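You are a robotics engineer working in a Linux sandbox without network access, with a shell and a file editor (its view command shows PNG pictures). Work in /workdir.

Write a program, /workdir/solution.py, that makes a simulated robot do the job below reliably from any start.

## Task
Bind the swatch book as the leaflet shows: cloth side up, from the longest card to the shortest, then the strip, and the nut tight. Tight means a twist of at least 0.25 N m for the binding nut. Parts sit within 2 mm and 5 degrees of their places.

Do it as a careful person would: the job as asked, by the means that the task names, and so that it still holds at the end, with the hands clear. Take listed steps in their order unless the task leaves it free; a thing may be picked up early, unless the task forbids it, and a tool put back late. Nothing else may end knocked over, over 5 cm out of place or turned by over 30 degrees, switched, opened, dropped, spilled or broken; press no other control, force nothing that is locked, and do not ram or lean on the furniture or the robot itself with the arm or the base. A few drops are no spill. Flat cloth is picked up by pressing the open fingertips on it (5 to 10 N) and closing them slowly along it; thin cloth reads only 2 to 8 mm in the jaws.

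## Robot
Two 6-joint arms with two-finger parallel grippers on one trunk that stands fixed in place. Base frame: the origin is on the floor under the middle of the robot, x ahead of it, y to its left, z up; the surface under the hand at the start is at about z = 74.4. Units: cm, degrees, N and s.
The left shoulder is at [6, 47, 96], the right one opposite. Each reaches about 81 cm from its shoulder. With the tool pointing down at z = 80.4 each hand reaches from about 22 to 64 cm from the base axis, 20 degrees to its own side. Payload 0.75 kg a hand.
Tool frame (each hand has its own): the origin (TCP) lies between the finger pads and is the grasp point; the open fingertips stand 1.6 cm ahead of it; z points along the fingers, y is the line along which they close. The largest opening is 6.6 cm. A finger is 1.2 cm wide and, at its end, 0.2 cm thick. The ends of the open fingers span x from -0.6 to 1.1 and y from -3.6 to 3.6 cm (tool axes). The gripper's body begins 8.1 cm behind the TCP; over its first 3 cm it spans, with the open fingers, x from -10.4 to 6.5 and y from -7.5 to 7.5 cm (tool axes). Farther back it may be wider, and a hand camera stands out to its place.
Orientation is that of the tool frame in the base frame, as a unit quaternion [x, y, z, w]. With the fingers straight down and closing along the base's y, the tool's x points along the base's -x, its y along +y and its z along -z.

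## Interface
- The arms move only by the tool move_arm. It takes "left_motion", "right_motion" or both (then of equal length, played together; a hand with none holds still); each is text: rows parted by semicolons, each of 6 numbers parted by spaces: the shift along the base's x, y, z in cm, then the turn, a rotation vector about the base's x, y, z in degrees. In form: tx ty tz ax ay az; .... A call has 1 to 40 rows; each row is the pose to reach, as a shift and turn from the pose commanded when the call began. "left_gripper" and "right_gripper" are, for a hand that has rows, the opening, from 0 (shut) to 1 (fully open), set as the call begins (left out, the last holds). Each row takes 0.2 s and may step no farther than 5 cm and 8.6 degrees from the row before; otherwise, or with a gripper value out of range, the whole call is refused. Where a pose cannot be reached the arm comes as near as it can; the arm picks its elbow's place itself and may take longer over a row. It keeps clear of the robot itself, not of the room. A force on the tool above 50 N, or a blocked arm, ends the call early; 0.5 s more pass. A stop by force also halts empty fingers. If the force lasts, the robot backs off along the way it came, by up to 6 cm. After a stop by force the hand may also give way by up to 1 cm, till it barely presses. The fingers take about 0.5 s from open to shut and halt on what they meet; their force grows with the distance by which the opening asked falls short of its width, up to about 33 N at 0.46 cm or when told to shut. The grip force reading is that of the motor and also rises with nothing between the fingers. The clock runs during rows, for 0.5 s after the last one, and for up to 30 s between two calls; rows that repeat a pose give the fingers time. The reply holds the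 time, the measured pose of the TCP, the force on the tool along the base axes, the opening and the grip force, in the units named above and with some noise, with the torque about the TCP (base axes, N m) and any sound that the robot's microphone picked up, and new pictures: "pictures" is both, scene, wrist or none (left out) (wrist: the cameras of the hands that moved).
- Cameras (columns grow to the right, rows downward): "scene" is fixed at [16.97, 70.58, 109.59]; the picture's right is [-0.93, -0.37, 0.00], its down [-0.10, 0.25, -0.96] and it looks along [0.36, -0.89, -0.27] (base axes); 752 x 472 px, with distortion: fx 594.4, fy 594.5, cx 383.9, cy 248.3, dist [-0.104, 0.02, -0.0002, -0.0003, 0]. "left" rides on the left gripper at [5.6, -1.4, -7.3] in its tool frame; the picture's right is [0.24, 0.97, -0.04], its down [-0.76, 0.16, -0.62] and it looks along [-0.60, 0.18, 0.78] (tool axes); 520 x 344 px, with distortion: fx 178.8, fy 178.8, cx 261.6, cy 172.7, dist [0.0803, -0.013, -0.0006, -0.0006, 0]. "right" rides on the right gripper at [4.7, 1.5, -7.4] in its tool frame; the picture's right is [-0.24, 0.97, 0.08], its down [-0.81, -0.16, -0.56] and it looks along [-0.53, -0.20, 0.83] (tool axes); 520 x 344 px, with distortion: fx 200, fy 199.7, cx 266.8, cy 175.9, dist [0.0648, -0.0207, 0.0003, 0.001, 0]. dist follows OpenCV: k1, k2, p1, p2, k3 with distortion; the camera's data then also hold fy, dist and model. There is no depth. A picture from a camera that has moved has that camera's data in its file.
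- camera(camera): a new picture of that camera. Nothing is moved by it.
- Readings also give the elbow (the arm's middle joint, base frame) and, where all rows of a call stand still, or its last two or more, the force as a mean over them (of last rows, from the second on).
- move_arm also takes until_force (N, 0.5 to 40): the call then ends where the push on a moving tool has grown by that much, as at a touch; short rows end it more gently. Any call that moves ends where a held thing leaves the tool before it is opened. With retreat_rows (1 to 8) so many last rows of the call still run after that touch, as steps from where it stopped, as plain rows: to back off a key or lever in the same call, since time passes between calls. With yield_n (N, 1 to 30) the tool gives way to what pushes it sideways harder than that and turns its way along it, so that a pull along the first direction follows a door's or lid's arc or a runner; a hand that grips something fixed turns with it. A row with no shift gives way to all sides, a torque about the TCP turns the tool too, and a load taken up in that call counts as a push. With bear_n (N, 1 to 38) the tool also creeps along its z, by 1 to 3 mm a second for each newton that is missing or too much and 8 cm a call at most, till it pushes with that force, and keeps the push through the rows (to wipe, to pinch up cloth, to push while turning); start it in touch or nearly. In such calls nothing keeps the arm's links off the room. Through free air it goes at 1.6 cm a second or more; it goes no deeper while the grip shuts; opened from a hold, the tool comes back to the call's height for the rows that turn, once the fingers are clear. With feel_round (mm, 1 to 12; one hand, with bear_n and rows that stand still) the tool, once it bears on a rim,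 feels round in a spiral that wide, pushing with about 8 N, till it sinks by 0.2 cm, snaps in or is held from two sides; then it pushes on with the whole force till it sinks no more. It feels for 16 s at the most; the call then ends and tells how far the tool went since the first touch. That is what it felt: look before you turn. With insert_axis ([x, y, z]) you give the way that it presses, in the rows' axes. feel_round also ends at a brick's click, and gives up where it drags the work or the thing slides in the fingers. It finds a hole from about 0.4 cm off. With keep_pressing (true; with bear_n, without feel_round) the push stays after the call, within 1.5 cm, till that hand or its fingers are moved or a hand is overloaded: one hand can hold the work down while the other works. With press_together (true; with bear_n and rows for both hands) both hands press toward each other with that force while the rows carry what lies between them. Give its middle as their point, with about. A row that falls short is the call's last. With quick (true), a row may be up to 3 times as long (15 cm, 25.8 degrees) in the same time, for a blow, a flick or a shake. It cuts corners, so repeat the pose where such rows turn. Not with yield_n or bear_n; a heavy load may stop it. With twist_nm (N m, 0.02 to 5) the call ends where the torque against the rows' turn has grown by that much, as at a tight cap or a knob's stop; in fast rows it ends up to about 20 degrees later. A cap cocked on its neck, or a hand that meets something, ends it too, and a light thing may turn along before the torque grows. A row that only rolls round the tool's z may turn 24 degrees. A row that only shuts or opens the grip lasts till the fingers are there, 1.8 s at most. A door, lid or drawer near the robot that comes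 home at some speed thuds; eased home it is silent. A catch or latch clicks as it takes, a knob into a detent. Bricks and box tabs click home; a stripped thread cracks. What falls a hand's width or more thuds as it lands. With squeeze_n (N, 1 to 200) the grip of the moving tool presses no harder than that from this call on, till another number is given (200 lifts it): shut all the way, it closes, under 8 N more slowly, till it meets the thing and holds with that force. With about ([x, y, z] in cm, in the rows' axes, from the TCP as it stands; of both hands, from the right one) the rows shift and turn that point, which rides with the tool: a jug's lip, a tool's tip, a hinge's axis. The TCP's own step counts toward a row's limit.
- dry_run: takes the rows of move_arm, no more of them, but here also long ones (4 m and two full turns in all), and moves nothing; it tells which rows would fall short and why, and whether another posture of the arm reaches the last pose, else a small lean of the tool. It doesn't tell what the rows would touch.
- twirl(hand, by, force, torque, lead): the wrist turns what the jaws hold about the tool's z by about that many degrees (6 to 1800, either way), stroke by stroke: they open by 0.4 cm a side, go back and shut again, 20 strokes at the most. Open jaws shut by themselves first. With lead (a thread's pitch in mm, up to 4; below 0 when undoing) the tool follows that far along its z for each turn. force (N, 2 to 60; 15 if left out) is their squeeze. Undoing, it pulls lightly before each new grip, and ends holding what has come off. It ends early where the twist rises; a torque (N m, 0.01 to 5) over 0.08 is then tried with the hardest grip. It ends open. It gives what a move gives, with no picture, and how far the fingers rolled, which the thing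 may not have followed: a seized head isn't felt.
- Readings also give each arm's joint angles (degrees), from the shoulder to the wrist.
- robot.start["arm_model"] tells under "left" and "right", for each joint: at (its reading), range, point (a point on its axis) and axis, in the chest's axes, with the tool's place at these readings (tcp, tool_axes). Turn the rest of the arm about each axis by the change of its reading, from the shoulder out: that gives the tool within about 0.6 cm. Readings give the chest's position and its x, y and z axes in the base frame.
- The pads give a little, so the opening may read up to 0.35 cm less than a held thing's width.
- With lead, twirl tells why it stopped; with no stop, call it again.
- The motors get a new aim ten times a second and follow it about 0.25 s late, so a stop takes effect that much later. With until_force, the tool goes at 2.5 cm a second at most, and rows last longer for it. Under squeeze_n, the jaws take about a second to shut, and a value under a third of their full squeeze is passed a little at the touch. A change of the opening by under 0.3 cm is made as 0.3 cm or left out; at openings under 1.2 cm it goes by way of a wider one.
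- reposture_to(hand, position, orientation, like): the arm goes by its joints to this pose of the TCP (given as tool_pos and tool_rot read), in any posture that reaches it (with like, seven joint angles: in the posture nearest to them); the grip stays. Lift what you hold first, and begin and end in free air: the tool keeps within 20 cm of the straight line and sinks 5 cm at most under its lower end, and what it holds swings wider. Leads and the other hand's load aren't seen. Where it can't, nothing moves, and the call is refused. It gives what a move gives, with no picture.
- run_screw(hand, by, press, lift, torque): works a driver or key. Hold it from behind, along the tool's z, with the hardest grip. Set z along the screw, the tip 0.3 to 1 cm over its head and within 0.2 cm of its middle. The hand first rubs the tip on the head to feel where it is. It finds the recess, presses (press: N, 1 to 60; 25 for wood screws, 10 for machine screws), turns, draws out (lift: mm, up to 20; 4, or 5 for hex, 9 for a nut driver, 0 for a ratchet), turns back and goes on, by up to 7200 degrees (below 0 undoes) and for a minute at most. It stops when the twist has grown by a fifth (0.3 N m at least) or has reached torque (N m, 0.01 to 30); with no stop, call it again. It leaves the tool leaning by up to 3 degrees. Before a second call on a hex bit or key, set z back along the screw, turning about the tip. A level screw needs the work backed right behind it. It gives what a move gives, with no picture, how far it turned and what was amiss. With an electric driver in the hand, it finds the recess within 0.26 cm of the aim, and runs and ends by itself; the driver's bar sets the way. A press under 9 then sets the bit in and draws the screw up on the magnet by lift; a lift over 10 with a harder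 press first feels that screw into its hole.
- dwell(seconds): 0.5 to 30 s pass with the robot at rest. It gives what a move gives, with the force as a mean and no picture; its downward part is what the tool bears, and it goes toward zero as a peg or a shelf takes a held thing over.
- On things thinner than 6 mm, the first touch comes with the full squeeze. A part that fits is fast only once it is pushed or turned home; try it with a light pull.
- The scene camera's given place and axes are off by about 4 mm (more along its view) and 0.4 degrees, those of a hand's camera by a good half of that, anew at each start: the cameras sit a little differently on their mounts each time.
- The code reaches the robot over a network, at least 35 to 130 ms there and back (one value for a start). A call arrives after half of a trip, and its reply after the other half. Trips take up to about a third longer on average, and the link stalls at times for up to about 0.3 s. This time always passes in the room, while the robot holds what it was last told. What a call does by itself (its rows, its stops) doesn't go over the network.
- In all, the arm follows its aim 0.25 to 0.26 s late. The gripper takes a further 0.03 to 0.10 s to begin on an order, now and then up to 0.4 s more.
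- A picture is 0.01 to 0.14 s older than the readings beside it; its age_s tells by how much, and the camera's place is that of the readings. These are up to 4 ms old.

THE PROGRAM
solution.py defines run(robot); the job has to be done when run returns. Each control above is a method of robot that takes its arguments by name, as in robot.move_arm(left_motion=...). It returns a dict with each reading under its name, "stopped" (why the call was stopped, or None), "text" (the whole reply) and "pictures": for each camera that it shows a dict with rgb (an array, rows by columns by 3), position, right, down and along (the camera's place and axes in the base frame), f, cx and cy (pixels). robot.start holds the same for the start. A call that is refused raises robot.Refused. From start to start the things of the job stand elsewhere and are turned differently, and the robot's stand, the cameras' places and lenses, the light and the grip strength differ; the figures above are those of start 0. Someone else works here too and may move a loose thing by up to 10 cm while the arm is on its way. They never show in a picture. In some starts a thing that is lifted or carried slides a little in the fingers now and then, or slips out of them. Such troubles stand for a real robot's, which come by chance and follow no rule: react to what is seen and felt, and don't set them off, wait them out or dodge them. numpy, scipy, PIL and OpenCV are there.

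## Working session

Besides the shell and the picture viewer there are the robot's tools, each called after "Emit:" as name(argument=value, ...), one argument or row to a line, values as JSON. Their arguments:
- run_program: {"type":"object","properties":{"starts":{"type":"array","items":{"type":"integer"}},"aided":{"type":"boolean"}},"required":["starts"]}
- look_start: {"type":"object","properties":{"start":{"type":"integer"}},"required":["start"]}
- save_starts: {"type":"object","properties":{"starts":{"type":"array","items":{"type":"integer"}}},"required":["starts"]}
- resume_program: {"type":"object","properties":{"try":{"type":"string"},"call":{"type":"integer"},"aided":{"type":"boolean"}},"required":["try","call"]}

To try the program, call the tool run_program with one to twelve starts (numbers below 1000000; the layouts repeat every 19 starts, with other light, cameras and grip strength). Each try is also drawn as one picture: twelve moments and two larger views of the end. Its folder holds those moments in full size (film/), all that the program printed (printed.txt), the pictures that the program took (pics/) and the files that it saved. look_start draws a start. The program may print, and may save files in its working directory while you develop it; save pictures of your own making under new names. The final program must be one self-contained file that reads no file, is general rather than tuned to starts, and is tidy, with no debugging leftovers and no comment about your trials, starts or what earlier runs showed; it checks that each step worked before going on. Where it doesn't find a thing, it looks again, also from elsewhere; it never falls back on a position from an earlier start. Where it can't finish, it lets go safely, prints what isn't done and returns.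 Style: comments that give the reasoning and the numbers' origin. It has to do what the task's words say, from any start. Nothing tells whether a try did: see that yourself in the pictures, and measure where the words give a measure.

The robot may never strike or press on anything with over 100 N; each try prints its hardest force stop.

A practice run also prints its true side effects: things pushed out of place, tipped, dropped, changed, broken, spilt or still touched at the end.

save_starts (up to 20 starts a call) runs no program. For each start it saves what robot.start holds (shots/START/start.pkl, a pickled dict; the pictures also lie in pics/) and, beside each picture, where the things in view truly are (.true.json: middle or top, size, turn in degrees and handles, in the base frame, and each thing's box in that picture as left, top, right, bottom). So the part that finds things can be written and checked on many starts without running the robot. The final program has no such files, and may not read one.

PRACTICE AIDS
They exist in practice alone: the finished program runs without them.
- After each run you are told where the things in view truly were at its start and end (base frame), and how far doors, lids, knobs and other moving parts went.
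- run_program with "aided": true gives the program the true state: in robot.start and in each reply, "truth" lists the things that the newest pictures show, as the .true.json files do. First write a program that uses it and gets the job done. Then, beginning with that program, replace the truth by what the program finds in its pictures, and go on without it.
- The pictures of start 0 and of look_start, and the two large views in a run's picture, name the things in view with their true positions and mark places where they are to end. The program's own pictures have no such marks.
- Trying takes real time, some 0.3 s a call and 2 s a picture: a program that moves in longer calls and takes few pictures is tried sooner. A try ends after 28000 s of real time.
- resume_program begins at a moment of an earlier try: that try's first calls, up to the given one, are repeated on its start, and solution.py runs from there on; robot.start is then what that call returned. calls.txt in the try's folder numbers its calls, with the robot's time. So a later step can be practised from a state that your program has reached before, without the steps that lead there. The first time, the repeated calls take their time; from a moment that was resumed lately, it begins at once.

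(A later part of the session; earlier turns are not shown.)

View /workdir/v/a.png

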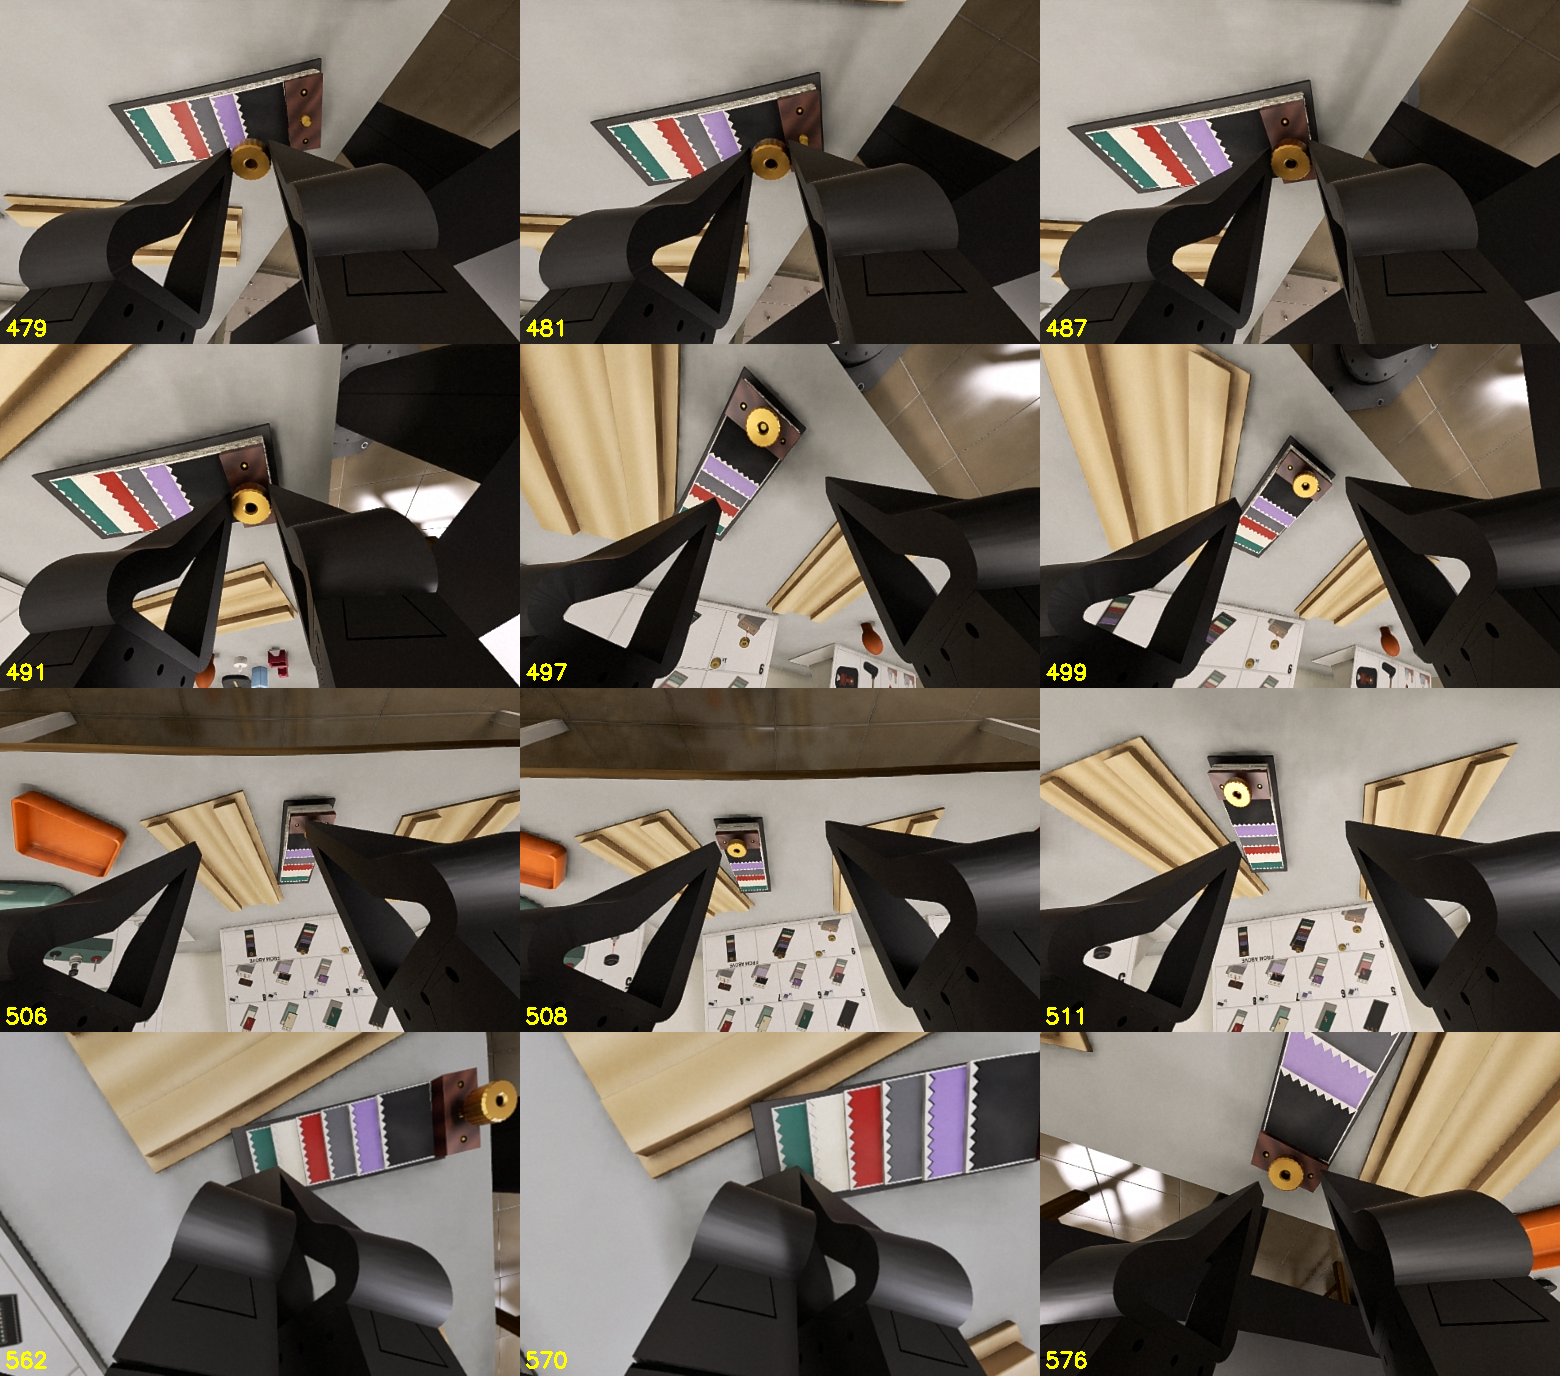

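```bash
cd /workdir && wc -l src/*.py && cat src/p7.py
```

```text
   141 src/p1.py
   181 src/p2.py
   137 src/p3.py
   279 src/p4.py
   304 src/p5.py
   299 src/p6.py
   700 src/p7.py
  2041 total


# ---------------------------------------------------------------------------------------------------------------------
# The job

# Poses (x, y, z, turn, lean) from which the left hand sees its half of the reach; the right hand's are mirrored. The
# last three are lower and turned, which tells the errors of the wrist's joints apart.
SURVEY = ((26, 36, 96, 0, 0), (40, 38, 96, 0, 0), (49, 26, 96, 0, 12), (46, 10, 95, -15, 15), (36, 0, 94, 0, 0),
          (24, 10, 94, 0, 0), (38, 14, 88, 60, 15), (36, 18, 88, -80, -15), (40, 20, 89, -160, 0))
SQUEEZE = 20  # enough to carry the longest card level by its head
# Twists of the nut: clear of the torque's noise of 0.04; what the task asks for; and that with half as much to spare.
SNUG, TIGHT, FIRM = .12, .25, .38
LONG, SHORT = 120 * DEG, 30 * DEG  # strokes for a loose nut and for a snug one
HOLD_FORCE = 14  # FIRM needs 2.6 N of friction at the tail: a push of 9 N with poor pads, and 5 N lost in the joints


class Job:
    def __init__(self, robot):
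        self.robot = robot
        self.arms = [Arm(robot, name) for name in ('right', 'left')]
        self.arm = self.arms[0]  # the one at work
        self.back, self.table = None, None
        self.loose = {}  # the parts not yet on the book, by name
        self.undone = ORDER + ['tightening', 'squaring']
        # Of the nut: whether its last stroke met a twist, the torques while it ran freely, and the twists after that.
        self.snug, self.frictions, self.twists = False, [], []
        # Of the longest cards: how far they were last seen beside their places, and how far they have been drawn.
        self.offsets, self.drawn = [], 0.

    # Moving about

    @staticmethod
    def parked(arm):
        return at(24, 34 * arm.side, 96) @ DOWN

    def rise(self, arm, height=8):
        """Bring the fingertips to a height over the table. At 8 cm a sagging card still clears the post."""
        gap = self.table.z + height + TIP - arm.tool[2, 3] if self.table else 0
        if gap > 1:
            arm.move(at(z=gap) @ arm.tool, step=1.5)

    def travel(self, arm, goal, height=8, **options):
        """Go over everything on the table to a pose."""
        self.rise(arm, height)
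        gap = max(self.table.z + height + TIP - goal[2, 3], 0)
        arm.swing(at(z=gap) @ goal, **options)
        if gap:
            arm.move(goal)

    def park(self, arm):
        if norm((arm.tool - self.parked(arm))[:3, 3]) > 3:
            self.rise(arm)
            arm.swing(self.parked(arm))

    def use(self, arm):
        """One arm works at a time; the other waits aside."""
        self.park(self.other(arm))
        self.arm = arm

    def other(self, arm):
        return self.arms[arm is self.arms[0]]

    # Looking

    def survey(self, shift=0.):
        """Pictures of the whole table. A shift gives other points of view."""
        views = []
        for arm in self.arms:
            self.use(arm)
            self.rise(arm)
            for x, y, z, yaw, lean in SURVEY:
                arm.move(at(x + shift, (y - shift) * arm.side, z, yaw * arm.side * DEG) @ pitch(-lean * DEG) @ DOWN,
                         opening=OPENING)
                views.append(arm.look())
        return views

    def set_up(self):
        """Calibrate the arms on the scene itself, then find the parts and the room on the table."""
        views = [View(arm, self.robot.start['pictures'][arm.name]) for arm in self.arms]
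        for arm in self.arms:
            arm.reposture(self.parked(arm))
        views += self.survey()
        for arm in self.arms:
            find_fingers(arm, [v for v in views if v.arm is arm])
        # Most features are on the cards and their rests, so that is the median height.
        z = np.median(calibrate(self.arms, views, match_views(views, TABLE_GUESS + REST))[:, 2])
        for arm in self.arms:
            balance_colours(arm, [v for v in views if v.arm is arm], z - REST - THICK['card'])
        for shift in (0, 3, -3):
            views += self.survey(shift) if shift else []
            self.back = find_back(views, z - REST)
            found = find_parts(views, z, self.back.scale) if self.back else {}
            if len(found) == len(ORDER):
                self.loose = {name: found[name] for name in ORDER}
                self.table = Table(views, self.back, self.others(self.back))
                learn_colours(self.others(None), views)
                return
        raise Hopeless('not all parts were found')

    def others(self, part):
        return [other for other in [self.back, *self.loose.values()] if other is not part]

    def track(self, part, view):
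        """Bring a lying part's pose up to date, unless it is hidden. One picture tells little about its height."""
        if part.kind == 'back':
            part.T = at(z=self.table.z + part.thick - part.T[2, 3]) @ part.T
        if view.sees(apply(part.T, part.edges(apply(inv(part.T), view.eye))[:, :3])).mean() < .12:
            print('  hidden', part.name)  #DBG
            return
        T, share = refit(part, part.T, [view], LYING)
        print('  track', part.name, six(inv(part.T) @ T)[[0, 1, 2, 5]], '%.2f' % share)  #DBG
        # What is found far from a loose part's place may be its neighbour, if their rest was moved.
        if share < FOUND or part.kind != 'back' and norm((T - part.T)[:3, 3]) > 1.2:
            snap(part.name + ' lost', view, [part])  #DBG
            raise Lost(part)
        part.T = squared(T)

    def in_hand(self, part):
        """Measure how the part sits in the fingers. Returns the view, with what the part hides ruled out."""
        view = self.arm.look()
        # Between the pads it can slide along x and z and swing about y.
        spread, pads = [.3, .1, .2, .02, .1, .03], view.tool @ at(PAD, 0, 1)
        if part.kind == 'nut':
            # It is too small to show its tilt or its distance, so it is taken to slide the way that its weight pulls.
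            spread, pads = [.03, .1, .2, .002, .002, 1e-4], level(pads)
        T, share = refit(part, view.tool @ part.held, [view], spread, pads)
        print('  hand', six(inv(view.tool @ part.held) @ T), '%.2f' % share, self.arm.width)  #DBG
        if share < FOUND:
            snap(part.name + ' not in hand', view, [part])  #DBG
            raise Failed('the %s is not seen in the hand' % part.name)
        part.T, part.held = T, inv(view.tool) @ T
        view.hide(part.corners(), 4)
        return view

    def look_round(self, point):
        """Pictures of a place from four sides, as near to that as the better placed arm gets."""
        arm = min(self.arms, key=lambda a: norm(a.shoulder - point) - 6 * (a is self.arm))
        self.use(arm)
        outward = point - arm.shoulder
        centre = at(*point[:2], self.table.z + 14, np.arctan2(outward[1], outward[0]) + 40 * DEG * arm.side)
        views = []
        for x, y in ((-7, -6), (-7, 6), (0, 5), (0, -5)):
            self.travel(arm, centre @ at(x, y) @ pitch(-12 * DEG) @ DOWN, 12, opening=OPENING)  # over the platform
            views.append(arm.look())
        return views

    def perches(self, part):
        """Poses of a part that has fallen onto the post: seated, or caught by the side pins with its tail down."""
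        back = self.back
        gap = (POST_HEIGHT - CATCH if part.kind == 'nut' else PIN_HEIGHT) * back.scale - back.stack
        tilt = np.arctan(gap / part.tail) * (part.kind == 'card')
        seat = back.T @ at(z=back.stack + part.thick)
        return [seat] + [seat @ at(z=gap, yaw=yaw * DEG) @ pitch(tilt) for yaw in range(-60, 61, 10)]

    def locate(self, views):
        """Bring all poses up to date. Returns the parts that these views don't show."""
        missing, seen = self.others(None), None
        for anywhere in (False, True):
            for part in missing[:]:
                taken = [other.T for other in self.loose.values() if other not in missing]
                if not anywhere:
                    guesses = [part.T] + (faces(part, part.T) if part.kind == 'nut' else [])
                    T = best_match(part, guesses, views, taken, .65)
                elif part is self.back:
                    T = find_book(part, views, self.table.z + part.thick)
                else:
                    seen = seen or all_sightings(views, self.table.z + REST, part.scale)
                    guesses = [part.T] + self.perches(part) + sighted_poses(part, seen, views, taken)
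                    guesses += rolled_poses(part, views, self.table.z) if part.kind == 'nut' else []
                    T = best_match(part, guesses, views, taken, .5)
                if anywhere: print('search', part.name, T is not None and six(T), '%.2f' % getattr(part, 'share', 0))  #DBG
                if T is not None:
                    part.T = T
                    missing.remove(part)
                    if anywhere: snap(part.name + ' found', nearest_views(views, T[:3, 3])[0], [part])  #DBG
        return missing

    def search(self, part):
        """After a mishap, find a part and all else anew: a rest may have been moved with all that lies on it."""
        views = self.look_round(part.T[:3, 3])
        for shift in (0, 3, -3):
            views += self.survey(shift)
            missing = self.locate(views)
            if part not in missing and self.back not in missing:
                self.table.update(views, self.back, self.others(self.back))
                return
        raise Hopeless('the %s is nowhere to be seen' % missing[0].name)

    # Handling

    def floor(self, part, points):
        """The height of what lies under a part at these points."""
        bottom = part.corners()[:, 2].min()
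        tops = [bottom if bottom < self.table.z + .8 else self.table.z]  # a rest's board is 0.5 cm thick
        under = [(other, other.T) for other in self.others(part)]
        under += [(layer, self.back.T @ at(z=layer.height)) for layer in self.back.layers]
        return max(tops + [T[2, 3] for other, T in under
                           if other.gap(points, T).min() < .5 and T[2, 3] < part.T[2, 3] - .2])

    def pick(self, part, G):
        """Come down on a part in steps, measuring it anew at each, and shut the fingers on it."""
        arm, (width, opening) = self.arm, span(part, G)
        self.travel(arm, at(z=6) @ part.T @ G, opening=opening)
        for height in (3, 1.9 if part is self.back else 1.4):
            self.track(part, arm.look())
            arm.move(at(z=height) @ part.T @ G)
        self.track(part, arm.look())
        snap(part.name + ' hover', View(arm, arm.reply['pictures'][arm.name]), [part])  #DBG
        # Where a card lies flat on something, the fingertips stop just over that and then press on it lightly.
        goal = part.T @ G
        tips = fingertips(goal, width)
        lack = max(self.floor(part, tips) - tips[:, 2].min() - .15, 0) * (part.kind == 'card')
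        goal = at(z=lack) @ goal
        arm.settle(at(z=.35) @ goal, (.2, .1, .2), 3)
        arm.move(goal, step=1, learn=False)
        print('  err', six(inv(goal) @ arm.tool)[:3], arm.reply[arm.name + '_force'], 'lack %.2f' % lack)  #DBG
        if arm.tool[2, 3] > goal[2, 3] + .45:  # more than the arm ever trails in free air
            part.snags.append(fingertips(goal, opening))
            raise Failed('the fingers did not get down beside the ' + part.name)
        arm.grip(0, 6, squeeze_n=SQUEEZE)
        if not width - .4 < arm.width < width + .3:  # the pads give by up to 0.35 cm
            part.snags.append(fingertips(goal, opening)[:1])
            raise Failed('the fingers missed the ' + part.name)
        part.held = inv(arm.tool) @ part.T

    def lift(self, part):
        self.arm.move(at(z=5) @ self.arm.tool, step=1.5)
        self.in_hand(part)
        snap(part.name + ' lifted', View(self.arm, self.arm.reply['pictures'][self.arm.name]), [part])  #DBG

    def let_go(self, part):
        self.arm.grip(self.arm.width + .9)
        part.held = None
        self.arm.move(at(z=5) @ self.arm.tool, step=1.5)

    def lay(self, part, T):
        """Put a held part down on the table. Unseen in the hand, it is taken to sit as it last did."""
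        arm = self.arm
        self.travel(arm, at(z=5) @ T @ inv(part.held), 12 if part is self.back else 8)  # the back's tail hangs low
        with suppress(Failed):
            self.in_hand(part)
        goal = T @ inv(part.held)
        goal = at(z=max(self.table.z - fingertips(goal, arm.width)[:, 2].min(), 0)) @ goal
        arm.move(at(z=1.5) @ goal)
        arm.move(at(z=.05) @ goal, step=.5, learn=False)
        part.T = at(*(arm.tool @ part.held - T)[:2, 3]) @ T
        self.let_go(part)

    def over_post(self, part, seat, z, x=0.):
        """The tool's pose that has the held part's underside z over the tip of the post."""
        return self.back.T @ at(x, 0, z) @ seat @ inv(part.held)

    def above(self, part, seat):
        """How far the held part's underside is over the tip of the post."""
        return (inv(self.back.T @ seat) @ self.arm.tool @ part.held)[2, 3]

    def sight(self, part):
        """Measure the held part and the book in one picture, so that the camera's errors cancel."""
        self.track(self.back, self.in_hand(part))

    def thread(self, part, seat):
        """Peck at the post till the middle hole takes it. The soft arm bears a miss with under 10 N.

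        Force readings are too coarse to feel a miss, but the height tells it. Before each peck the part is held 2 cm
        short of the post, where it doesn't hide the book's head.
        """
        arm = self.arm
        self.travel(arm, self.over_post(part, seat, 2.5, -4))
        self.sight(part)
        x, shifts = 0, cycle((0, .17, -.17))
        for _ in range(8):
            arm.move(self.over_post(part, seat, .9, -2))
            self.sight(part)
            arm.move(self.over_post(part, seat, .7, x))
            arm.settle(self.over_post(part, seat, .3, x), (.07, .07, .2), 4)
            for depth in (-.5, -.9):
                arm.move(self.over_post(part, seat, depth, x), step=.25, learn=False)
                print('  peck', (inv(self.back.T @ seat) @ arm.tool @ part.held)[:3, 3], arm.reply[arm.name + '_force'])  #DBG
                if not -.5 < self.above(part, seat) < -.1:  # plainly on, or plainly not
                    break
            self.sight(part)
            snap(part.name + ' pecked', View(arm, arm.reply['pictures'][arm.name]), [part, self.back]); compare(self, part)  #DBG
            if self.nut_holds(part) if part.kind == 'nut' else self.on_post(part) and self.above(part, seat) < -.45:
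                return
            # A miss that looks like a hit is the camera's error. It looks along the book, so try before and beyond.
            if norm(apply(inv(self.back.T), part.T[:3, 3])[:2] - (x, 0)) < .14:
< truncated lines 296-418 >
...LIP), via is not None and six(via), 'call', len(self.robot.log))  #DBG
        if cost > UNREACHABLE:
            raise Failed('the %s is out of reach' % part.name)
        self.use(arm)
        self.pick(part, G)
        return via, goal

    def shift_book(self, place):
        """One leg of the back's way to its work place. Tells whether it is there."""
        via, _ = self.take(self.back, place)
        self.lift(self.back)
        self.lay(self.back, place if via is None else via)
        return via is None

    def tip_over(self, nut):
        """Turn a fallen nut toward upright and see how it lies then. The hand leans only on the spot."""
        nut.T = max(faces(nut, nut.T), key=lambda T: T[:3, 2] @ nut.T[:3, 2])
        arm, G, over, T = righting(nut, self.others(nut), self.arms, self.table)
        self.use(arm)
        self.pick(nut, G)
        self.lift(nut)
        self.travel(arm, at(z=8) @ over)
        self.lay(nut, T)
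        self.search(nut)

    def slide_out(self, card):
        """Push a card to where the fingers have room, as away from a rest's rails, and see how it lies then.

        The fingertips must keep 1.5 mm over the ground: lower they stick or drag the rest along, and higher they miss
        the card. So they feel for the ground, and first run the way in the air to learn the arm's error at each step.
        """
        arm, start, way = way_out(card, self.others(card), self.arms, self.table)
        card.snags.append(fingertips(start, 0))
        self.use(arm)
        self.travel(arm, at(z=4) @ start, opening=0)
        self.track(card, arm.look())
        arm.move(at(z=-.3) @ start, step=.5, learn=False)
        ground = max((arm.tool - start)[2, 3], -.05)
        print('  ground %.2f' % (arm.tool - start)[2, 3], arm.reply[arm.name + '_force'])  #DBG
        if ground > .6:  # half a rail's height
            raise Failed('the fingers did not get down behind the ' + card.name)
        path = [at(*share * way) @ start for share in np.linspace(0, 1, int(norm(way) / 1.5) + 2)]
        misses = np.zeros((len(path), 3))
        for height in (3, ground + .15):
            arm.move(at(z=4) @ start, learn=False)
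            for T, miss in zip(at(z=height) @ path, misses):
                arm.move(at(z=-miss[2]) @ T, step=.7, learn=False)
                miss[:] = (arm.tool - T)[:3, 3]
                if height < 1: print('  slide %.2f,%.2f' % (miss[2], norm(miss)), arm.reply[arm.name + '_force'])  #DBG
                if norm(miss) > 1:
                    raise Failed('the %s does not slide' % card.name)
        snap('slid', arm.look())  #DBG
        card.T = at(*way) @ card.T
        self.search(card)
        tell(self.robot, 'swatch', 'card rest')  #DBG

    def add(self, part):
        """One leg of a part's way onto the book. Tells whether it is seated."""
        if part.kind == 'nut' and fallen(part.T):
            self.tip_over(part)
            return False
        if self.on_post(part) and self.seated(part):
            return True
        if part.kind == 'card' and len(part.snags) % 3 == 2 and not self.on_post(part):  # after two failed grasps
            self.slide_out(part)
            return False
        via, goal = self.take(part)
        if self.on_post(part):  # it hangs there askew and needs only to be lowered
            seat = min(seats(part, self.back), key=lambda T: norm(rotvec(inv(self.back.T @ T) @ part.T)))
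        else:
            self.lift(part)
            if via is not None:
                self.lay(part, via)
                return False
            seat = seats(part, self.back)[goal]
            self.thread(part, seat)
        if part.kind == 'nut':
            part.T = self.arm.tool @ part.held
        else:
            self.lower(part, seat)
            part.T = self.back.T @ at(0, 0, self.back.stack + part.thick, yaw_of(seat))
        self.let_go(part)
        self.inspect(part)
        return self.seated(part)

    def persist(self, part, step):
        """Repeat a step till it tells that it is through. After a mishap, find again whatever may have moved."""
        mishap = False
        for _ in range(12):
            try:
                if mishap:
                    self.get_clear(part)
                    self.search(part)
                    mishap = False
                if step(part):
                    return
            except (Failed, self.robot.Refused) as error:
                print('Trying again:', error)
                tell(self.robot, 'swatch', 'binding'); print('call', len(self.robot.log))  #DBG
                mishap = True
        self.get_clear(part)
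        raise Hopeless('the %s could not be dealt with' % part.name)

    # The nut

    def hold_book(self, helper):
        """Press the shut fingertips on the book's tail so that it can't turn with the nut."""
        options, costs = holds(self.back, self.back.T[None], helper, self.other(helper), self.table)
        H = options[costs.argmin()]
        print('hold %.1f' % costs.min(), six(H @ FLIP))  #DBG
        self.use(helper)
        self.travel(helper, at(z=4) @ self.back.T @ H, opening=0)
        self.track(self.back, helper.look())
        helper.settle(at(z=1) @ self.back.T @ H, (.2, .2, .2))
        for z in np.arange(-.4, -2, -.3):
            goal = at(z=z) @ self.back.T @ H
            helper.move(goal, step=.3, learn=False)
            print('  press', z, helper.tool[:3, 3] - goal[:3, 3], helper.reply[helper.name + '_force'])  #DBG
            if helper.reply[helper.name + '_force'][2] > HOLD_FORCE:
                break
        # The table would be 0.7 cm lower.
        if not -.25 < (helper.tool - self.back.T @ H)[2, 3] < .8:
            raise Failed('the holding hand did not meet the book')
        self.drawn = 0.
        self.square_up(helper, self.back)

    def watch(self, arm, book):
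        """Track the book past the other hand. Returns the view."""
        view, tool = arm.look(), self.other(arm).tool
        view.hide(np.r_[apply(tool, HAND), fingertips(tool, self.other(arm).width)], 3)
        self.track(book, view)
        return view

    def square_up(self, helper, book):
        """Draw the cards to the middle of the back with the holding hand, which drags them aside as it gives way.

        A snug nut clamps them. On a slippery table the whole book slides instead, so the way is limited to 2 cm.
        """
        for _ in range(12):
            self.offsets = fanning(book, self.watch(helper, book))
            print('  fan', np.array(self.offsets), 'drawn %.1f' % self.drawn, fan(self.robot), helper.reply[helper.name + '_force'])  #DBG
            # A step of the tails moves the middles by under 1 mm, so it can't jump over the band that is aimed at.
            step = -np.copysign(.2, np.mean(self.offsets))
            if abs(np.mean(self.offsets)) < .06 or self.snug or abs(self.drawn + step) > 2.1:
                return
            helper.send([at(*step * book.T[:3, 1]) @ helper.aim])
            self.drawn += step

    def stroke_starts(self, arm, nut):
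        """The rolls at which long and short strokes begin. Both keep the motor block away from the holding hand."""
        step = 15 * DEG
        rolls, long, short = np.arange(-11, 12) * step, round(LONG / step), round(SHORT / step)
        q = arm.joints_for(self.back.T @ at(z=nut.height) @ grasp(nut))
        tools = np.array([arm.true_pose(np.r_[q[:5], roll]) for roll in rolls])
        apart = norm(apply(tools, HAND)[:, :, None] - apply(self.other(arm).tool, HAND)).min((1, 2))
        merit = apart - self.table.crowding(tools, [])
        i = np.argmax([merit[i:i + long + 1].min() for i in range(len(rolls) - long)])
        # A tight nut rolls out between pads that slip, unless that way lies along the book, where it is held.
        across = np.abs(tools[:, :3, 1] @ self.back.T[:3, 0])
        j = np.argmax([min(*merit[min(i, j):max(i + long, j + short) + 1], 6) - 5 * across[j + short // 2]
                       for j in range(len(rolls) - short)])
        print('  rolls', rolls[[i, j]] / DEG, merit.round(), '%.2f' % across[j + 1])  #DBG
        return rolls[i], rolls[j]

    def round_nut(self, arm, nut, roll):
        """The tool's pose with the fingers round the nut and the wrist at this roll."""
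        T = self.back.T @ at(z=nut.height)
        return T @ grasp(nut, turn=arm.joints_for(T @ grasp(nut))[5] - roll)

    def grip_nut(self, arm, nut, roll):
        """Roll the open hand back, see that the book is still held, and take the nut with the hardest grip."""
        helper = self.other(arm)
        arm.roll(roll - arm.q[5])
        self.watch(arm, self.back)
        print('  holder', apply(inv(self.back.T) @ helper.tool, [PAD, 0, TIP]))  #DBG
        if abs(apply(inv(self.back.T) @ helper.tool, [PAD, 0, TIP])[1]) > HALF * self.back.scale - .2:
            raise Failed('the book slides from under the holding hand')
        # Strokes about one fixed axis centre a loose nut by themselves; a hand that followed it would walk the book
        # away. A snug nut is taken anew each time, with the middle of the pads.
        goal = self.round_nut(arm, nut, roll) @ at(-PAD / 2 * self.snug)
        nut.T = self.back.T @ at(z=nut.height); print('  off', apply(inv(goal), arm.tool[:3, 3]), six(self.back.T)[[0, 1, 5]]); (self.snug or not self.frictions) and snap('stroke', View(arm, arm.reply['pictures'][arm.name]), [self.back])  #DBG
        if np.any(np.abs(apply(inv(goal), arm.tool[:3, 3])) > (.15 if self.snug else .45, .45, .25)):
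            arm.settle(goal, (.12, .12, .12), 4)
            arm.relax()
            print('  settled', apply(inv(goal), arm.tool[:3, 3])); compare(self, nut)  #DBG
        arm.grip(0, 2, squeeze_n=200)
        if abs(arm.width - span(nut, FLIP)[0]) > .45:
            raise Failed('the fingers missed the nut')

    def spin(self, arm, nut):
        """A long stroke. Near the strip it goes by quarters. Returns the twist beyond the wrist's own friction."""
        steps = 1 if nut.height > self.back.stack + .4 else 4
        for _ in range(steps):
            self.frictions.append(arm.roll(LONG / steps))
            nut.height = max(nut.height - PITCH * LONG / steps / (2 * np.pi), self.back.stack)
            twist = self.frictions[-1] - np.median(self.frictions)
            if twist > SNUG:
                break
        print('  spin', np.array(self.frictions[-steps:]) - np.median(self.frictions), '%.2f' % np.median(self.frictions), arm.width)  #DBG
        return twist

    def wrench(self, arm):
        """A short stroke. Slipping pads catch and let go by turns, so its twist is that of its two best readings."""
        twists = [0]
        for _ in range(6):
            twists.append(arm.roll(SHORT / 6) - np.median(self.frictions))
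            twist = np.mean(sorted(twists)[-2:])
            if twist >= FIRM:
                break
        print('  twists', np.array(twists[1:]), arm.width, nut_angle(self.robot))  #DBG
        self.twists.append(twist)
        return twist

    def run_down(self, arm, nut):
        """Turn the nut clockwise, stroke by stroke, till it is tight."""
        (long, short), opening = self.stroke_starts(arm, nut), span(nut, FLIP)[1]
        arm.roll(long - arm.q[5])
        self.travel(arm, at(z=2.5) @ self.round_nut(arm, nut, long), opening=opening)
        pinned = copy.copy(self.back)  # the book as the holding hand's camera has it, some millimetres elsewhere
        # The thread has room for about 7 turns. The limits allow for several times the strokes that those take.
        while len(self.frictions) < 100 and len(self.twists) < 16:
            self.grip_nut(arm, nut, short if self.snug else long)
            self.snug = (self.wrench(arm) if self.snug else self.spin(arm, nut)) > SNUG
            arm.grip(opening, 1 + self.snug)
            self.square_up(self.other(arm), pinned)
            if sum(twist >= FIRM for twist in self.twists) >= 2:
                return
            if sum(twist >= SNUG for twist in self.twists) >= 6:
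                break
        # The pads slip before the nut is firm. Brisk strokes get a little more out of its flats.
        for _ in range(4):
            self.grip_nut(arm, nut, short)
            arm.roll(SHORT)
            print('  twists brisk', arm.width, nut_angle(self.robot))  #DBG
            arm.grip(opening, 2)
        # A reading comes half a second after its step, when the pads have crept: the peak was a tenth higher or more.
        if sum(1.1 * twist >= TIGHT for twist in self.twists) < 2:
            raise Hopeless('the nut is not felt to be tight')

    def tighten(self, back):
        """Screw the nut down while the other hand holds the book. Tells whether it is seen to sit on the strip."""
        nut = back.layers[-1]
        arm = min(self.arms, key=lambda a: screwing_cost(back, back.T[None], a, self.other(a), self.table)[0])
        try:
            self.hold_book(self.other(arm))
            self.run_down(arm, nut)
        finally:
            arm.grip(span(nut, FLIP)[1])
            self.park(arm)
            self.use(arm)
        nut.T = back.T @ at(z=nut.height)
        self.inspect(nut)
        print('  nut over strip %.2f' % (nut.T[2, 3] - back.T[2, 3] - back.stack))  #DBG
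        return self.on_post(nut) and nut.T[2, 3] < back.T[2, 3] + back.stack + .4

    def run(self):
        self.set_up()
        back = self.back
        place = work_place(back, self.others(back), self.arms, self.table)
        if not np.allclose(place, back.T):
            self.persist(back, lambda _: self.shift_book(place))
        for name in ORDER:
            part = self.loose[name]
            part.height = part.thick + ((POST_HEIGHT - CATCH) * back.scale if name == 'nut' else back.stack)
            self.persist(part, self.add)
            back.layers.append(self.loose.pop(name))
            self.undone.remove(name)
        self.persist(back, self.tighten)
        self.undone.remove('tightening')
        if np.abs(self.offsets).max() > .17:  # the task's 2 mm, less what the play in the holes may add unseen
            raise Hopeless('a card is clamped askew')

    def withdraw(self):
        """Put down whatever is still held and take both hands away."""
        for part in self.others(None):
            if part.held is not None:
                with suppress(Failed, self.robot.Refused):
                    self.get_clear(part)
        for arm in (self.arm, self.other(self.arm)):
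            with suppress(Failed, self.robot.Refused):
                self.park(arm)


def run(robot):
    job = Job(robot)
    try:
        job.run()
        print('The swatch book is bound.')
    except Exception as error:  # whatever it was, the hands must still let go safely
        if not isinstance(error, (Hopeless, Failed, robot.Refused)): import traceback; print(traceback.format_exc())  #DBG
        print('Stopped: %s. Not done: %s.' % (error, ', '.join(job.undone)))
    job.withdraw()
```

```bash
cd /workdir && cat src/p6.py
```

```text
# ---------------------------------------------------------------------------------------------------------------------
# Planning. Costs are on the scale of Arm.strain, where 3 is a pose at the very end of the reach.

REGRASP = 4  # laying a part down and taking it anew is a little worse than such a pose
UNREACHABLE = 60  # a pose more than 1 cm beyond the reach
NUT_LEANS = np.arange(-40, 41, 10)  # degrees; at 40 the hand's body is still 1 cm over the table
SKEW = 8  # degrees of sideways lean: they add up to 3 cm of reach, and the lower finger just clears a card's rest


def distances(mask):
    """For each cell of a map with 2 cells per cm, the distance to the nearest cell outside the mask."""
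    return cv2.distanceTransform(mask.astype(np.uint8), cv2.DIST_L2, 5) / 2


class Table:
    """Maps, 2 cells per cm, of the room on the table and of how high things may stand."""

    def __init__(self, views, back, loose):
        self.z = back.T[2, 3] - back.thick
        self.points = grid(MAP_LOW, MAP_HIGH, self.z, 2)
        self.gaps = np.full(self.points.shape[:2], np.inf)  # to where any loose part lies or lay
        self.update(views, back, loose)

    def update(self, views, back, loose):
        def measure(view, points):
            colours = view.colours(points)
            return np.dstack([unevenness(colours), np.ptp(np.log(colours + 15), axis=-1), colours.mean(-1)])

        x = self.points[:, 0, 0]
        gaps = self.gaps = np.min([self.gaps] + [part.gap(self.points) for part in loose], 0)
        edge, tint, light = np.moveaxis(consensus(views, self.points, measure), -1, 0)
        # Bare table is plain and grey, in light or shadow, and there is some under the back.
        bare = (edge < .14) & (tint < .18) & (np.abs(light / TABLE_GREY - 1) < .5)
        for part in loose:
            bare &= part.gap(self.points) > 0
        bare |= back.gap(self.points) < 1.2
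        # Blank paper looks like table. The leaflets stand beyond the parts, behind their own lower edge.
        far = x > x[(gaps < 3).any(1)].max()
        bare[far] = np.minimum.accumulate(bare[far])
        # Grey floor looks like it too, so only patches with 50 square cm near the parts count.
        count, patch = cv2.connectedComponents(bare.astype(np.uint8), connectivity=4)
        bare &= (np.bincount(patch[gaps < 9], minlength=count) > 200)[patch]
        self.room = distances(bare) - distances(~bare)
        # Unknown things may rise as steeply as a leaflet. The rests are low, and before the table is nothing.
        self.heights = np.where(gaps < 4, 2., np.minimum(3 - 2 * self.room, gaps - 2))
        self.heights[bare | ~np.maximum.accumulate(bare)] = 0

    @staticmethod
    def read(values, points):
        cell = np.clip((2 * (points[..., :2] - MAP_LOW)).round().astype(int), 0, np.subtract(values.shape, 1))
        return values[cell[..., 0], cell[..., 1]]

    def clearance(self, part, places, others):
        """The least room round a part at each of these places."""
        room = np.min([self.room] + [other.gap(self.points) - 1 for other in others], 0)
        marks = [[x, y, 0] for x in np.linspace(part.tail, part.head, 2 + int(part.length / 2.5))
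                 for y in (-part.half, 0, part.half)]
        return self.read(room, apply(places, marks)).min(-1)

    def places(self, part, others):
        """Poses in which the part can lie on the table: the roomiest of each block of 3 cm, 3 cm and 3 turns."""
        step = 6 if part.kind in ('card', 'back') else 10
        shifts = grid((20, -54), (65, 54), self.z + part.thick, 1).reshape(15, 3, 36, 3, 3).swapaxes(1, 2)
        found = []
        for yaws in np.arange(0, 360, step).reshape(-1, 3):
            T = np.tile([at(yaw=yaw * DEG) for yaw in yaws], (15 * 36, 9, 1, 1, 1))
            T[..., :3, 3] = shifts.reshape(-1, 9, 1, 3)
            T = T.reshape(-1, 27, 4, 4)
            room = self.clearance(part, T, others)
            found.append(T[np.arange(len(T)), room.argmax(1)][room.max(1) > -.6])
        return np.concatenate(found)

    def crowding(self, tools, others):
        """A cost of tool poses for how deep the hand's body would dip into what stands about, or into the platform."""
        heights = self.heights.copy()
        for back in (part for part in others if part.kind == 'back'):
            heights[back.gap(self.points) < .5] = 2
            heights[norm(self.points - back.T[:3, 3]) < 3] = back.thick + POST_HEIGHT * back.scale
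        body = apply(tools, HAND)
        dip = np.maximum(self.z + self.read(heights, body) + .5 - body[..., 2], 0).max(-1)
        return 3 * dip + 30 * np.maximum((PLATFORM - body[..., ::2]).min(-1), 0).max(-1)


def grasp(part, back=0., lean=0., turn=0., skew=0.):
    """The tool's pose in the part's frame: `back` behind the holes, leaning, turned, and skewed toward one finger.

    The back is taken by its post, above the pins, and the others by their edges. The fingertips reach `bite` past the
    middle of what they hold: with strip and nut so little that they stay off the table, also when leaning.
    """
    if part.kind == 'back':
        height, bite = (POST_HEIGHT - .9) * part.scale, .8
    elif part.kind == 'card':
        height, bite = -part.thick / 2, .55
    elif part.kind == 'nut':
        height, bite = -NUT_MIDDLE * part.scale, .55 - .5 * abs(np.sin(lean))
    else:
        height, bite = -part.thick / 2, part.thick / 2 - .1 - .5 * abs(np.sin(lean))
    bite += part.half * abs(np.sin(skew)) / 2  # half of what the higher finger loses
    return (at(-back, 0, height, turn) @ pose(turn=(skew, 0, 0)) @ pitch(lean) @ FLIP
            @ at(-PAD / 2 if part.kind == 'nut' else -PAD, 0, bite - TIP))


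def span(part, G):
    """The part's width between the fingers, and the opening to come down with."""
    if part.kind == 'back':
        return POST_WIDTH * part.scale, 1.9
    width = 2 * (part.half if abs(G[1, 1]) > .7 else part.head)
    return width, min(width + 1.3, OPENING)


def fingertips(tool, opening):
    """The outer corners of both fingertips."""
    return apply(tool, [[x, side * (opening / 2 + .3), TIP] for x in (-.25, .8) for side in (1, -1)])


def tightness(room):
    """A cost of having less than 2 cm of room. The maps draw things up to 0.6 cm too large, so that much may lack."""
    return np.where(room > -.6, np.maximum(2 - room, 0) ** 2, np.inf)


def jostle(part, tips, others):
    """A cost of fingertips that come down close to other parts, or where they were stopped before."""
    gaps = [other.gap(tips) for other in others] + [norm(tips - point) - .6 for snag in part.snags for point in snag]
    return 3 * np.clip(.6 - np.array(gaps), 0, 1.5).max(-1).sum(0)


class Routes:
    """All ways to bring a part somewhere, directly or by laying it on the table and taking it anew.

    Costs are arrays by (place, arm, grasp).
    """

    def __init__(self, part, others, arms, table, skews=(0,)):
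        self.part, self.arms, self.table = part, arms, table
        backs = np.linspace(.3, -part.tail - 1, int(part.length / 2.4) + 1) if part.kind == 'card' else [0]
        turns = {'card': (0, 180), 'strip': (0, 90, 180, 270), 'nut': range(0, 360, 30),
                 'back': (0, 60, 90, 120, 180, 240, 270, 300)}[part.kind]
        leans = {'back': np.arange(-42, 43, 7), 'nut': NUT_LEANS}.get(part.kind, np.arange(-42, 43, 6))
        back, lean, turn, skew = np.reshape(np.meshgrid(backs, leans, turns, skews), (4, -1))
        self.grasps = np.array([grasp(part, *g) for g in zip(back, lean * DEG, turn * DEG, skew * DEG)])
        own = (lean / 20) ** 2 + (skew / 4) ** 2  # an upright grasp is the surest
        # On the bare table a leaning finger gets only a corner on a card's edge, and a skewed hand misses one edge.
        flat = (lean / 5) ** 2 * (part.kind == 'card') + skew ** 2
        # A card is threaded held at its holes, with the camera ahead of it. The nut is put on upright.
        barred = {'card': (back > 1) | (turn > 0), 'nut': lean != 0}.get(part.kind, False) | (skew != 0)
        # From a leaning hand the book is seen at a glancing angle, or not at all.
        self.final = np.where(barred, np.inf, (lean / 12) ** 2 * (part.kind != 'back'))
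        tips = np.array([fingertips(part.T @ G, span(part, G)[1]) for G in self.grasps])
        self.first = self.effort(part.T[None], others)[0] + own + jostle(part, tips, others)
        if part.snags:  # something is in the way, so open table is the likeliest place to get down
            self.first += np.clip(-2 * table.read(table.room, tips).min(-1), 0, 2 * REGRASP)
        if part.T[2, 3] < table.z + 1.2:
            self.first += flat
        self.places = table.places(part, [other for other in others if other.kind != 'back'])
        self.laying = self.effort(self.places, others)
        detour = norm(self.places[:, :3, 3] - part.T[:3, 3]) / 30
        self.taking = self.laying + own + flat + REGRASP + detour[:, None, None]

    def effort(self, places, others):
        costs = []
        for some in np.array_split(places, len(places) // 200 + 1):  # in batches, to spare memory
            tools = some[:, None] @ self.grasps
            crowding = self.table.crowding(tools, others)
            costs.append(np.stack([arm.strain(tools) + crowding for arm in self.arms], 1))
        return np.concatenate(costs)

    def best(self, ending, others):
        """The cheapest route, given the costs of ending by (goal, arm, grasp).

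        Returns its cost and its first leg: the arm, the grasp, and the place on the table or else the goal's number.
        """
        room = tightness(self.table.clearance(self.part, self.places, others))
        # Work backward from the end, through up to two stops.
        ahead = direct = ending.min(0) + self.final
        for _ in range(2):
            via = self.laying + (room + (self.taking + ahead).min((1, 2)))[:, None, None]
            ahead = np.minimum(direct, via.min(0))
        a, g = np.unravel_index((self.first + ahead).argmin(), ahead.shape)
        place = self.places[via[:, a, g].argmin()] if ahead[a, g] < direct[a, g] else None
        return (self.first + ahead)[a, g], self.arms[a], self.grasps[g], place, ending[:, a, g].argmin()


def righting(nut, others, arms, table):
    """Plan a quarter turn for a nut that lies on its top or its rim. Arrays are by the grasp's (lean, turn).

    Taken with the hand leaning 40 degrees one way and laid down leaning the other way, it tips onto the next face.
    Where the hand can't lean so far, it first brings the nut to where it can.
    Returns the arm, the grasp, the tool's upright pose at the new place, and the nut's pose there.
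    """
    upright = copy.copy(nut)
    upright.T = faces(nut, nut.T)[0]
    routes = Routes(upright, others, arms, table)
    tools = routes.grasps.reshape(len(NUT_LEANS), -1, 4, 4)
    grasps = inv(nut.T) @ upright.T @ tools
    laid = tools[::-1] @ inv(grasps)
    quarters = tilt_of(laid) / (90 * DEG)
    face = quarters.round().astype(int)
    # The fingers must close on the wheel's rim, and the nut must be let go nearly flat on a face.
    ahead = np.where((np.abs(grasps[..., 2, 1]) < .25) & (np.abs(quarters - face) < .2), 3 * REGRASP * quarters, np.inf)
    # It may roll, so it gets twice the usual room. The hand sweeps wide, so it stays near the low rests.
    room = (tightness(table.clearance(nut, routes.places, others) / 2)
            + table.read(table.gaps, routes.places[:, :3, 3]) / 2)
    places = routes.taking.reshape(-1, len(arms), *face.shape).max(2) + room[:, None, None]
    costs = routes.first.reshape(-1, *face.shape) + places.min(0)[:, None] + ahead
    a, lean, turn = np.unravel_index(costs.argmin(), costs.shape)
    middles = np.array([THICK['nut'] - NUT_MIDDLE, NUT_RADIUS, NUT_MIDDLE]) * nut.scale  # over the table, by face
    place = at(z=middles[face[lean, turn]] - middles[0]) @ routes.places[places[:, a, turn].argmin()]
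    print('righting %.1f' % costs.min(), arms[a].name, lean, turn, '%.2f' % quarters[lean, turn], six(place))  #DBG
    return arms[a], grasps[lean, turn], place @ tools[len(tools) // 2, turn], place @ laid[lean, turn]


def way_out(card, others, arms, table):
    """Plan a push along a card's length till its front end has open table on both sides, and can be reached there.

    Returns the arm, the tool's pose with the shut fingertips on the ground behind the card, and the way to push.
    """
    flat, lengths, plans = level(card.T), np.arange(2, 30), []  # a rest is under 30 cm long
    for sense, rear, front in ((1, card.tail, card.head), (-1, card.head, card.tail)):
        behind = rear - 1.4 * sense  # half a finger's width, and room for it to lean
        places = flat @ np.array([at(sense * length) for length in lengths])
        path = apply(flat, [[x, 0, 0] for x in (behind, *(front + sense * lengths))])
        room = table.read(table.room, path)
        # The way ends at another part, and where it would leave open table again.
        barred = np.any([other.gap(path) < .5 for other in others], 0) | (room < 0) & (np.maximum.accumulate(room) > 0)
        beside = apply(places, [[front - sense * x, side * (card.half + 1), 0] for x in (1, 3) for side in (1, -1)])
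        lacks = np.clip(1 - np.c_[table.read(table.room, beside), room[1:]], 0, 3)
        costs = 2 * lacks.sum(1) + lengths / 10 + UNREACHABLE * (np.cumsum(barred)[1:] > 0)
        ground = apply(card.T, [[rear, y, -card.thick] for y in (1, -1)])[:, 2].min()
        for lean, turn in product(range(-36, 37, 12), (0, np.pi)):
            start = flat @ grasp(card, -behind, lean * DEG, turn)
            start = at(z=ground - fingertips(start, 0)[:, 2].min()) @ start
            tools = np.r_[[start], places @ inv(flat) @ start]
            own = costs + (lean / 20) ** 2 + jostle(card, fingertips(start, 0), others)
            for arm in arms:
                total = own + np.maximum.accumulate(arm.strain(tools) + table.crowding(tools, others))[1:]
                total += arm.strain(places @ grasp(card, 1.5 * sense - front, lean * DEG, turn))
                plans.append((total.min(), arm, start, (places[total.argmin()] - flat)[:3, 3]))
    print('way out', [(round(p[0], 1), p[1].name, p[3].round()) for p in sorted(plans, key=lambda p: p[0])[:2]])  #DBG
    return min(plans, key=lambda plan: plan[0])[1:]


def seats(part, back):
    """The part's poses at the tip of the post, in the back's frame."""
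    count = {'card': 1, 'strip': 2, 'nut': 12}[part.kind]
    return np.array([at(0, 0, POST_HEIGHT * back.scale + part.thick, 2 * np.pi * i / count) for i in range(count)])


def holds(back, places, helper, turner, table):
    """Poses of the shut fingertips on the tail of the longest card, and their costs by (place, pose).

    The hand leans away from the nut. It stands a little to that side of the tail which the nut's turning draws away.
    """
    options = np.array([at(-14.5 * back.scale, .3 - 1.5 * np.sin(yaw), THICK['card'], yaw) @ pitch(-lean * DEG)
                        @ at(yaw=turn) @ FLIP @ at(-PAD, 0, -TIP)
                        for yaw in np.arange(-105, 106, 15) * DEG for lean in (15, 25, 33) for turn in (0, np.pi)])
    tools = places[:, None] @ options
    # Seen from above, the two forearms stay 20 cm apart where they can; 15 is what wrists and hands need.
    shares = np.array([[.7], [.85], [1]])
    mine = helper.shoulder + shares * helper.wrist(tools)[:, :, None]
    other = turner.shoulder + shares * (places[:, None, None, :3, 3] - turner.shoulder)
    apart = norm((mine[:, :, None] - other[:, :, :, None])[..., :2]).min((2, 3))
    sweep = norm(apply(options, HAND)[..., :2]).min(1) - RAIL
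    room = np.minimum(apart / 2 - 8, sweep - 1.3)
    return options, helper.strain(tools) + table.crowding(tools, []) + tightness(room) + .2 * np.maximum(5 - room, 0)


def upright_strain(arm, places):
    return arm.strain(places[:, None] @ np.array([at(z=3, yaw=yaw) @ FLIP for yaw in (0, np.pi)])).min(1)


def screwing_cost(back, places, turner, helper, table):
    """Costs of tightening the nut at these places of the book."""
    cramp = 3 * np.maximum(PLATFORM[0] + RAIL - places[:, 0, 3], 0)
    return upright_strain(turner, places) + cramp + holds(back, places, helper, turner, table)[1].min(1)


def ending_costs(routes, back):
    """Costs of bringing a part onto the post, by (seat, arm, grasp). The nut is then turned on to its next seat."""
    costs = routes.effort(back.T @ at(z=back.stack - POST_HEIGHT * back.scale) @ seats(routes.part, back), [])
    return np.maximum(costs, np.roll(costs, 1, 0)) if routes.part.kind == 'nut' else costs


def work_place(back, loose, arms, table):
    """Where the back should lie so that the whole job costs least."""
    own = Routes(back, loose, arms, table)
    routes = [Routes(part, [other for other in loose if other is not part], arms, table) for part in loose]
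    places = np.r_[back.T[None], own.places]
    either = np.max([upright_strain(arm, places) for arm in arms], 0)
    fixed = (np.minimum(screwing_cost(back, places, *arms, table), screwing_cost(back, places, *arms[::-1], table))
             + np.r_[0, tightness(table.clearance(back, own.places, loose))])
    # Planning all routes is slow, so it is done only for the present place and the 30 that promise most.
    totals = {}
    for k in {0, *np.argsort(fixed + np.minimum(either, 4))[:30]}:
        moved = Part('back', back.scale, places[k])
        costs = [r.best(ending_costs(r, moved), [moved] + loose[i + 1:])[0] for i, r in enumerate(routes)]
        totals[k] = sum(costs) + fixed[k] + (k and own.best(own.effort(places[k][None], []), loose)[0] + REGRASP)
    return places[min(totals, key=totals.get)]
```

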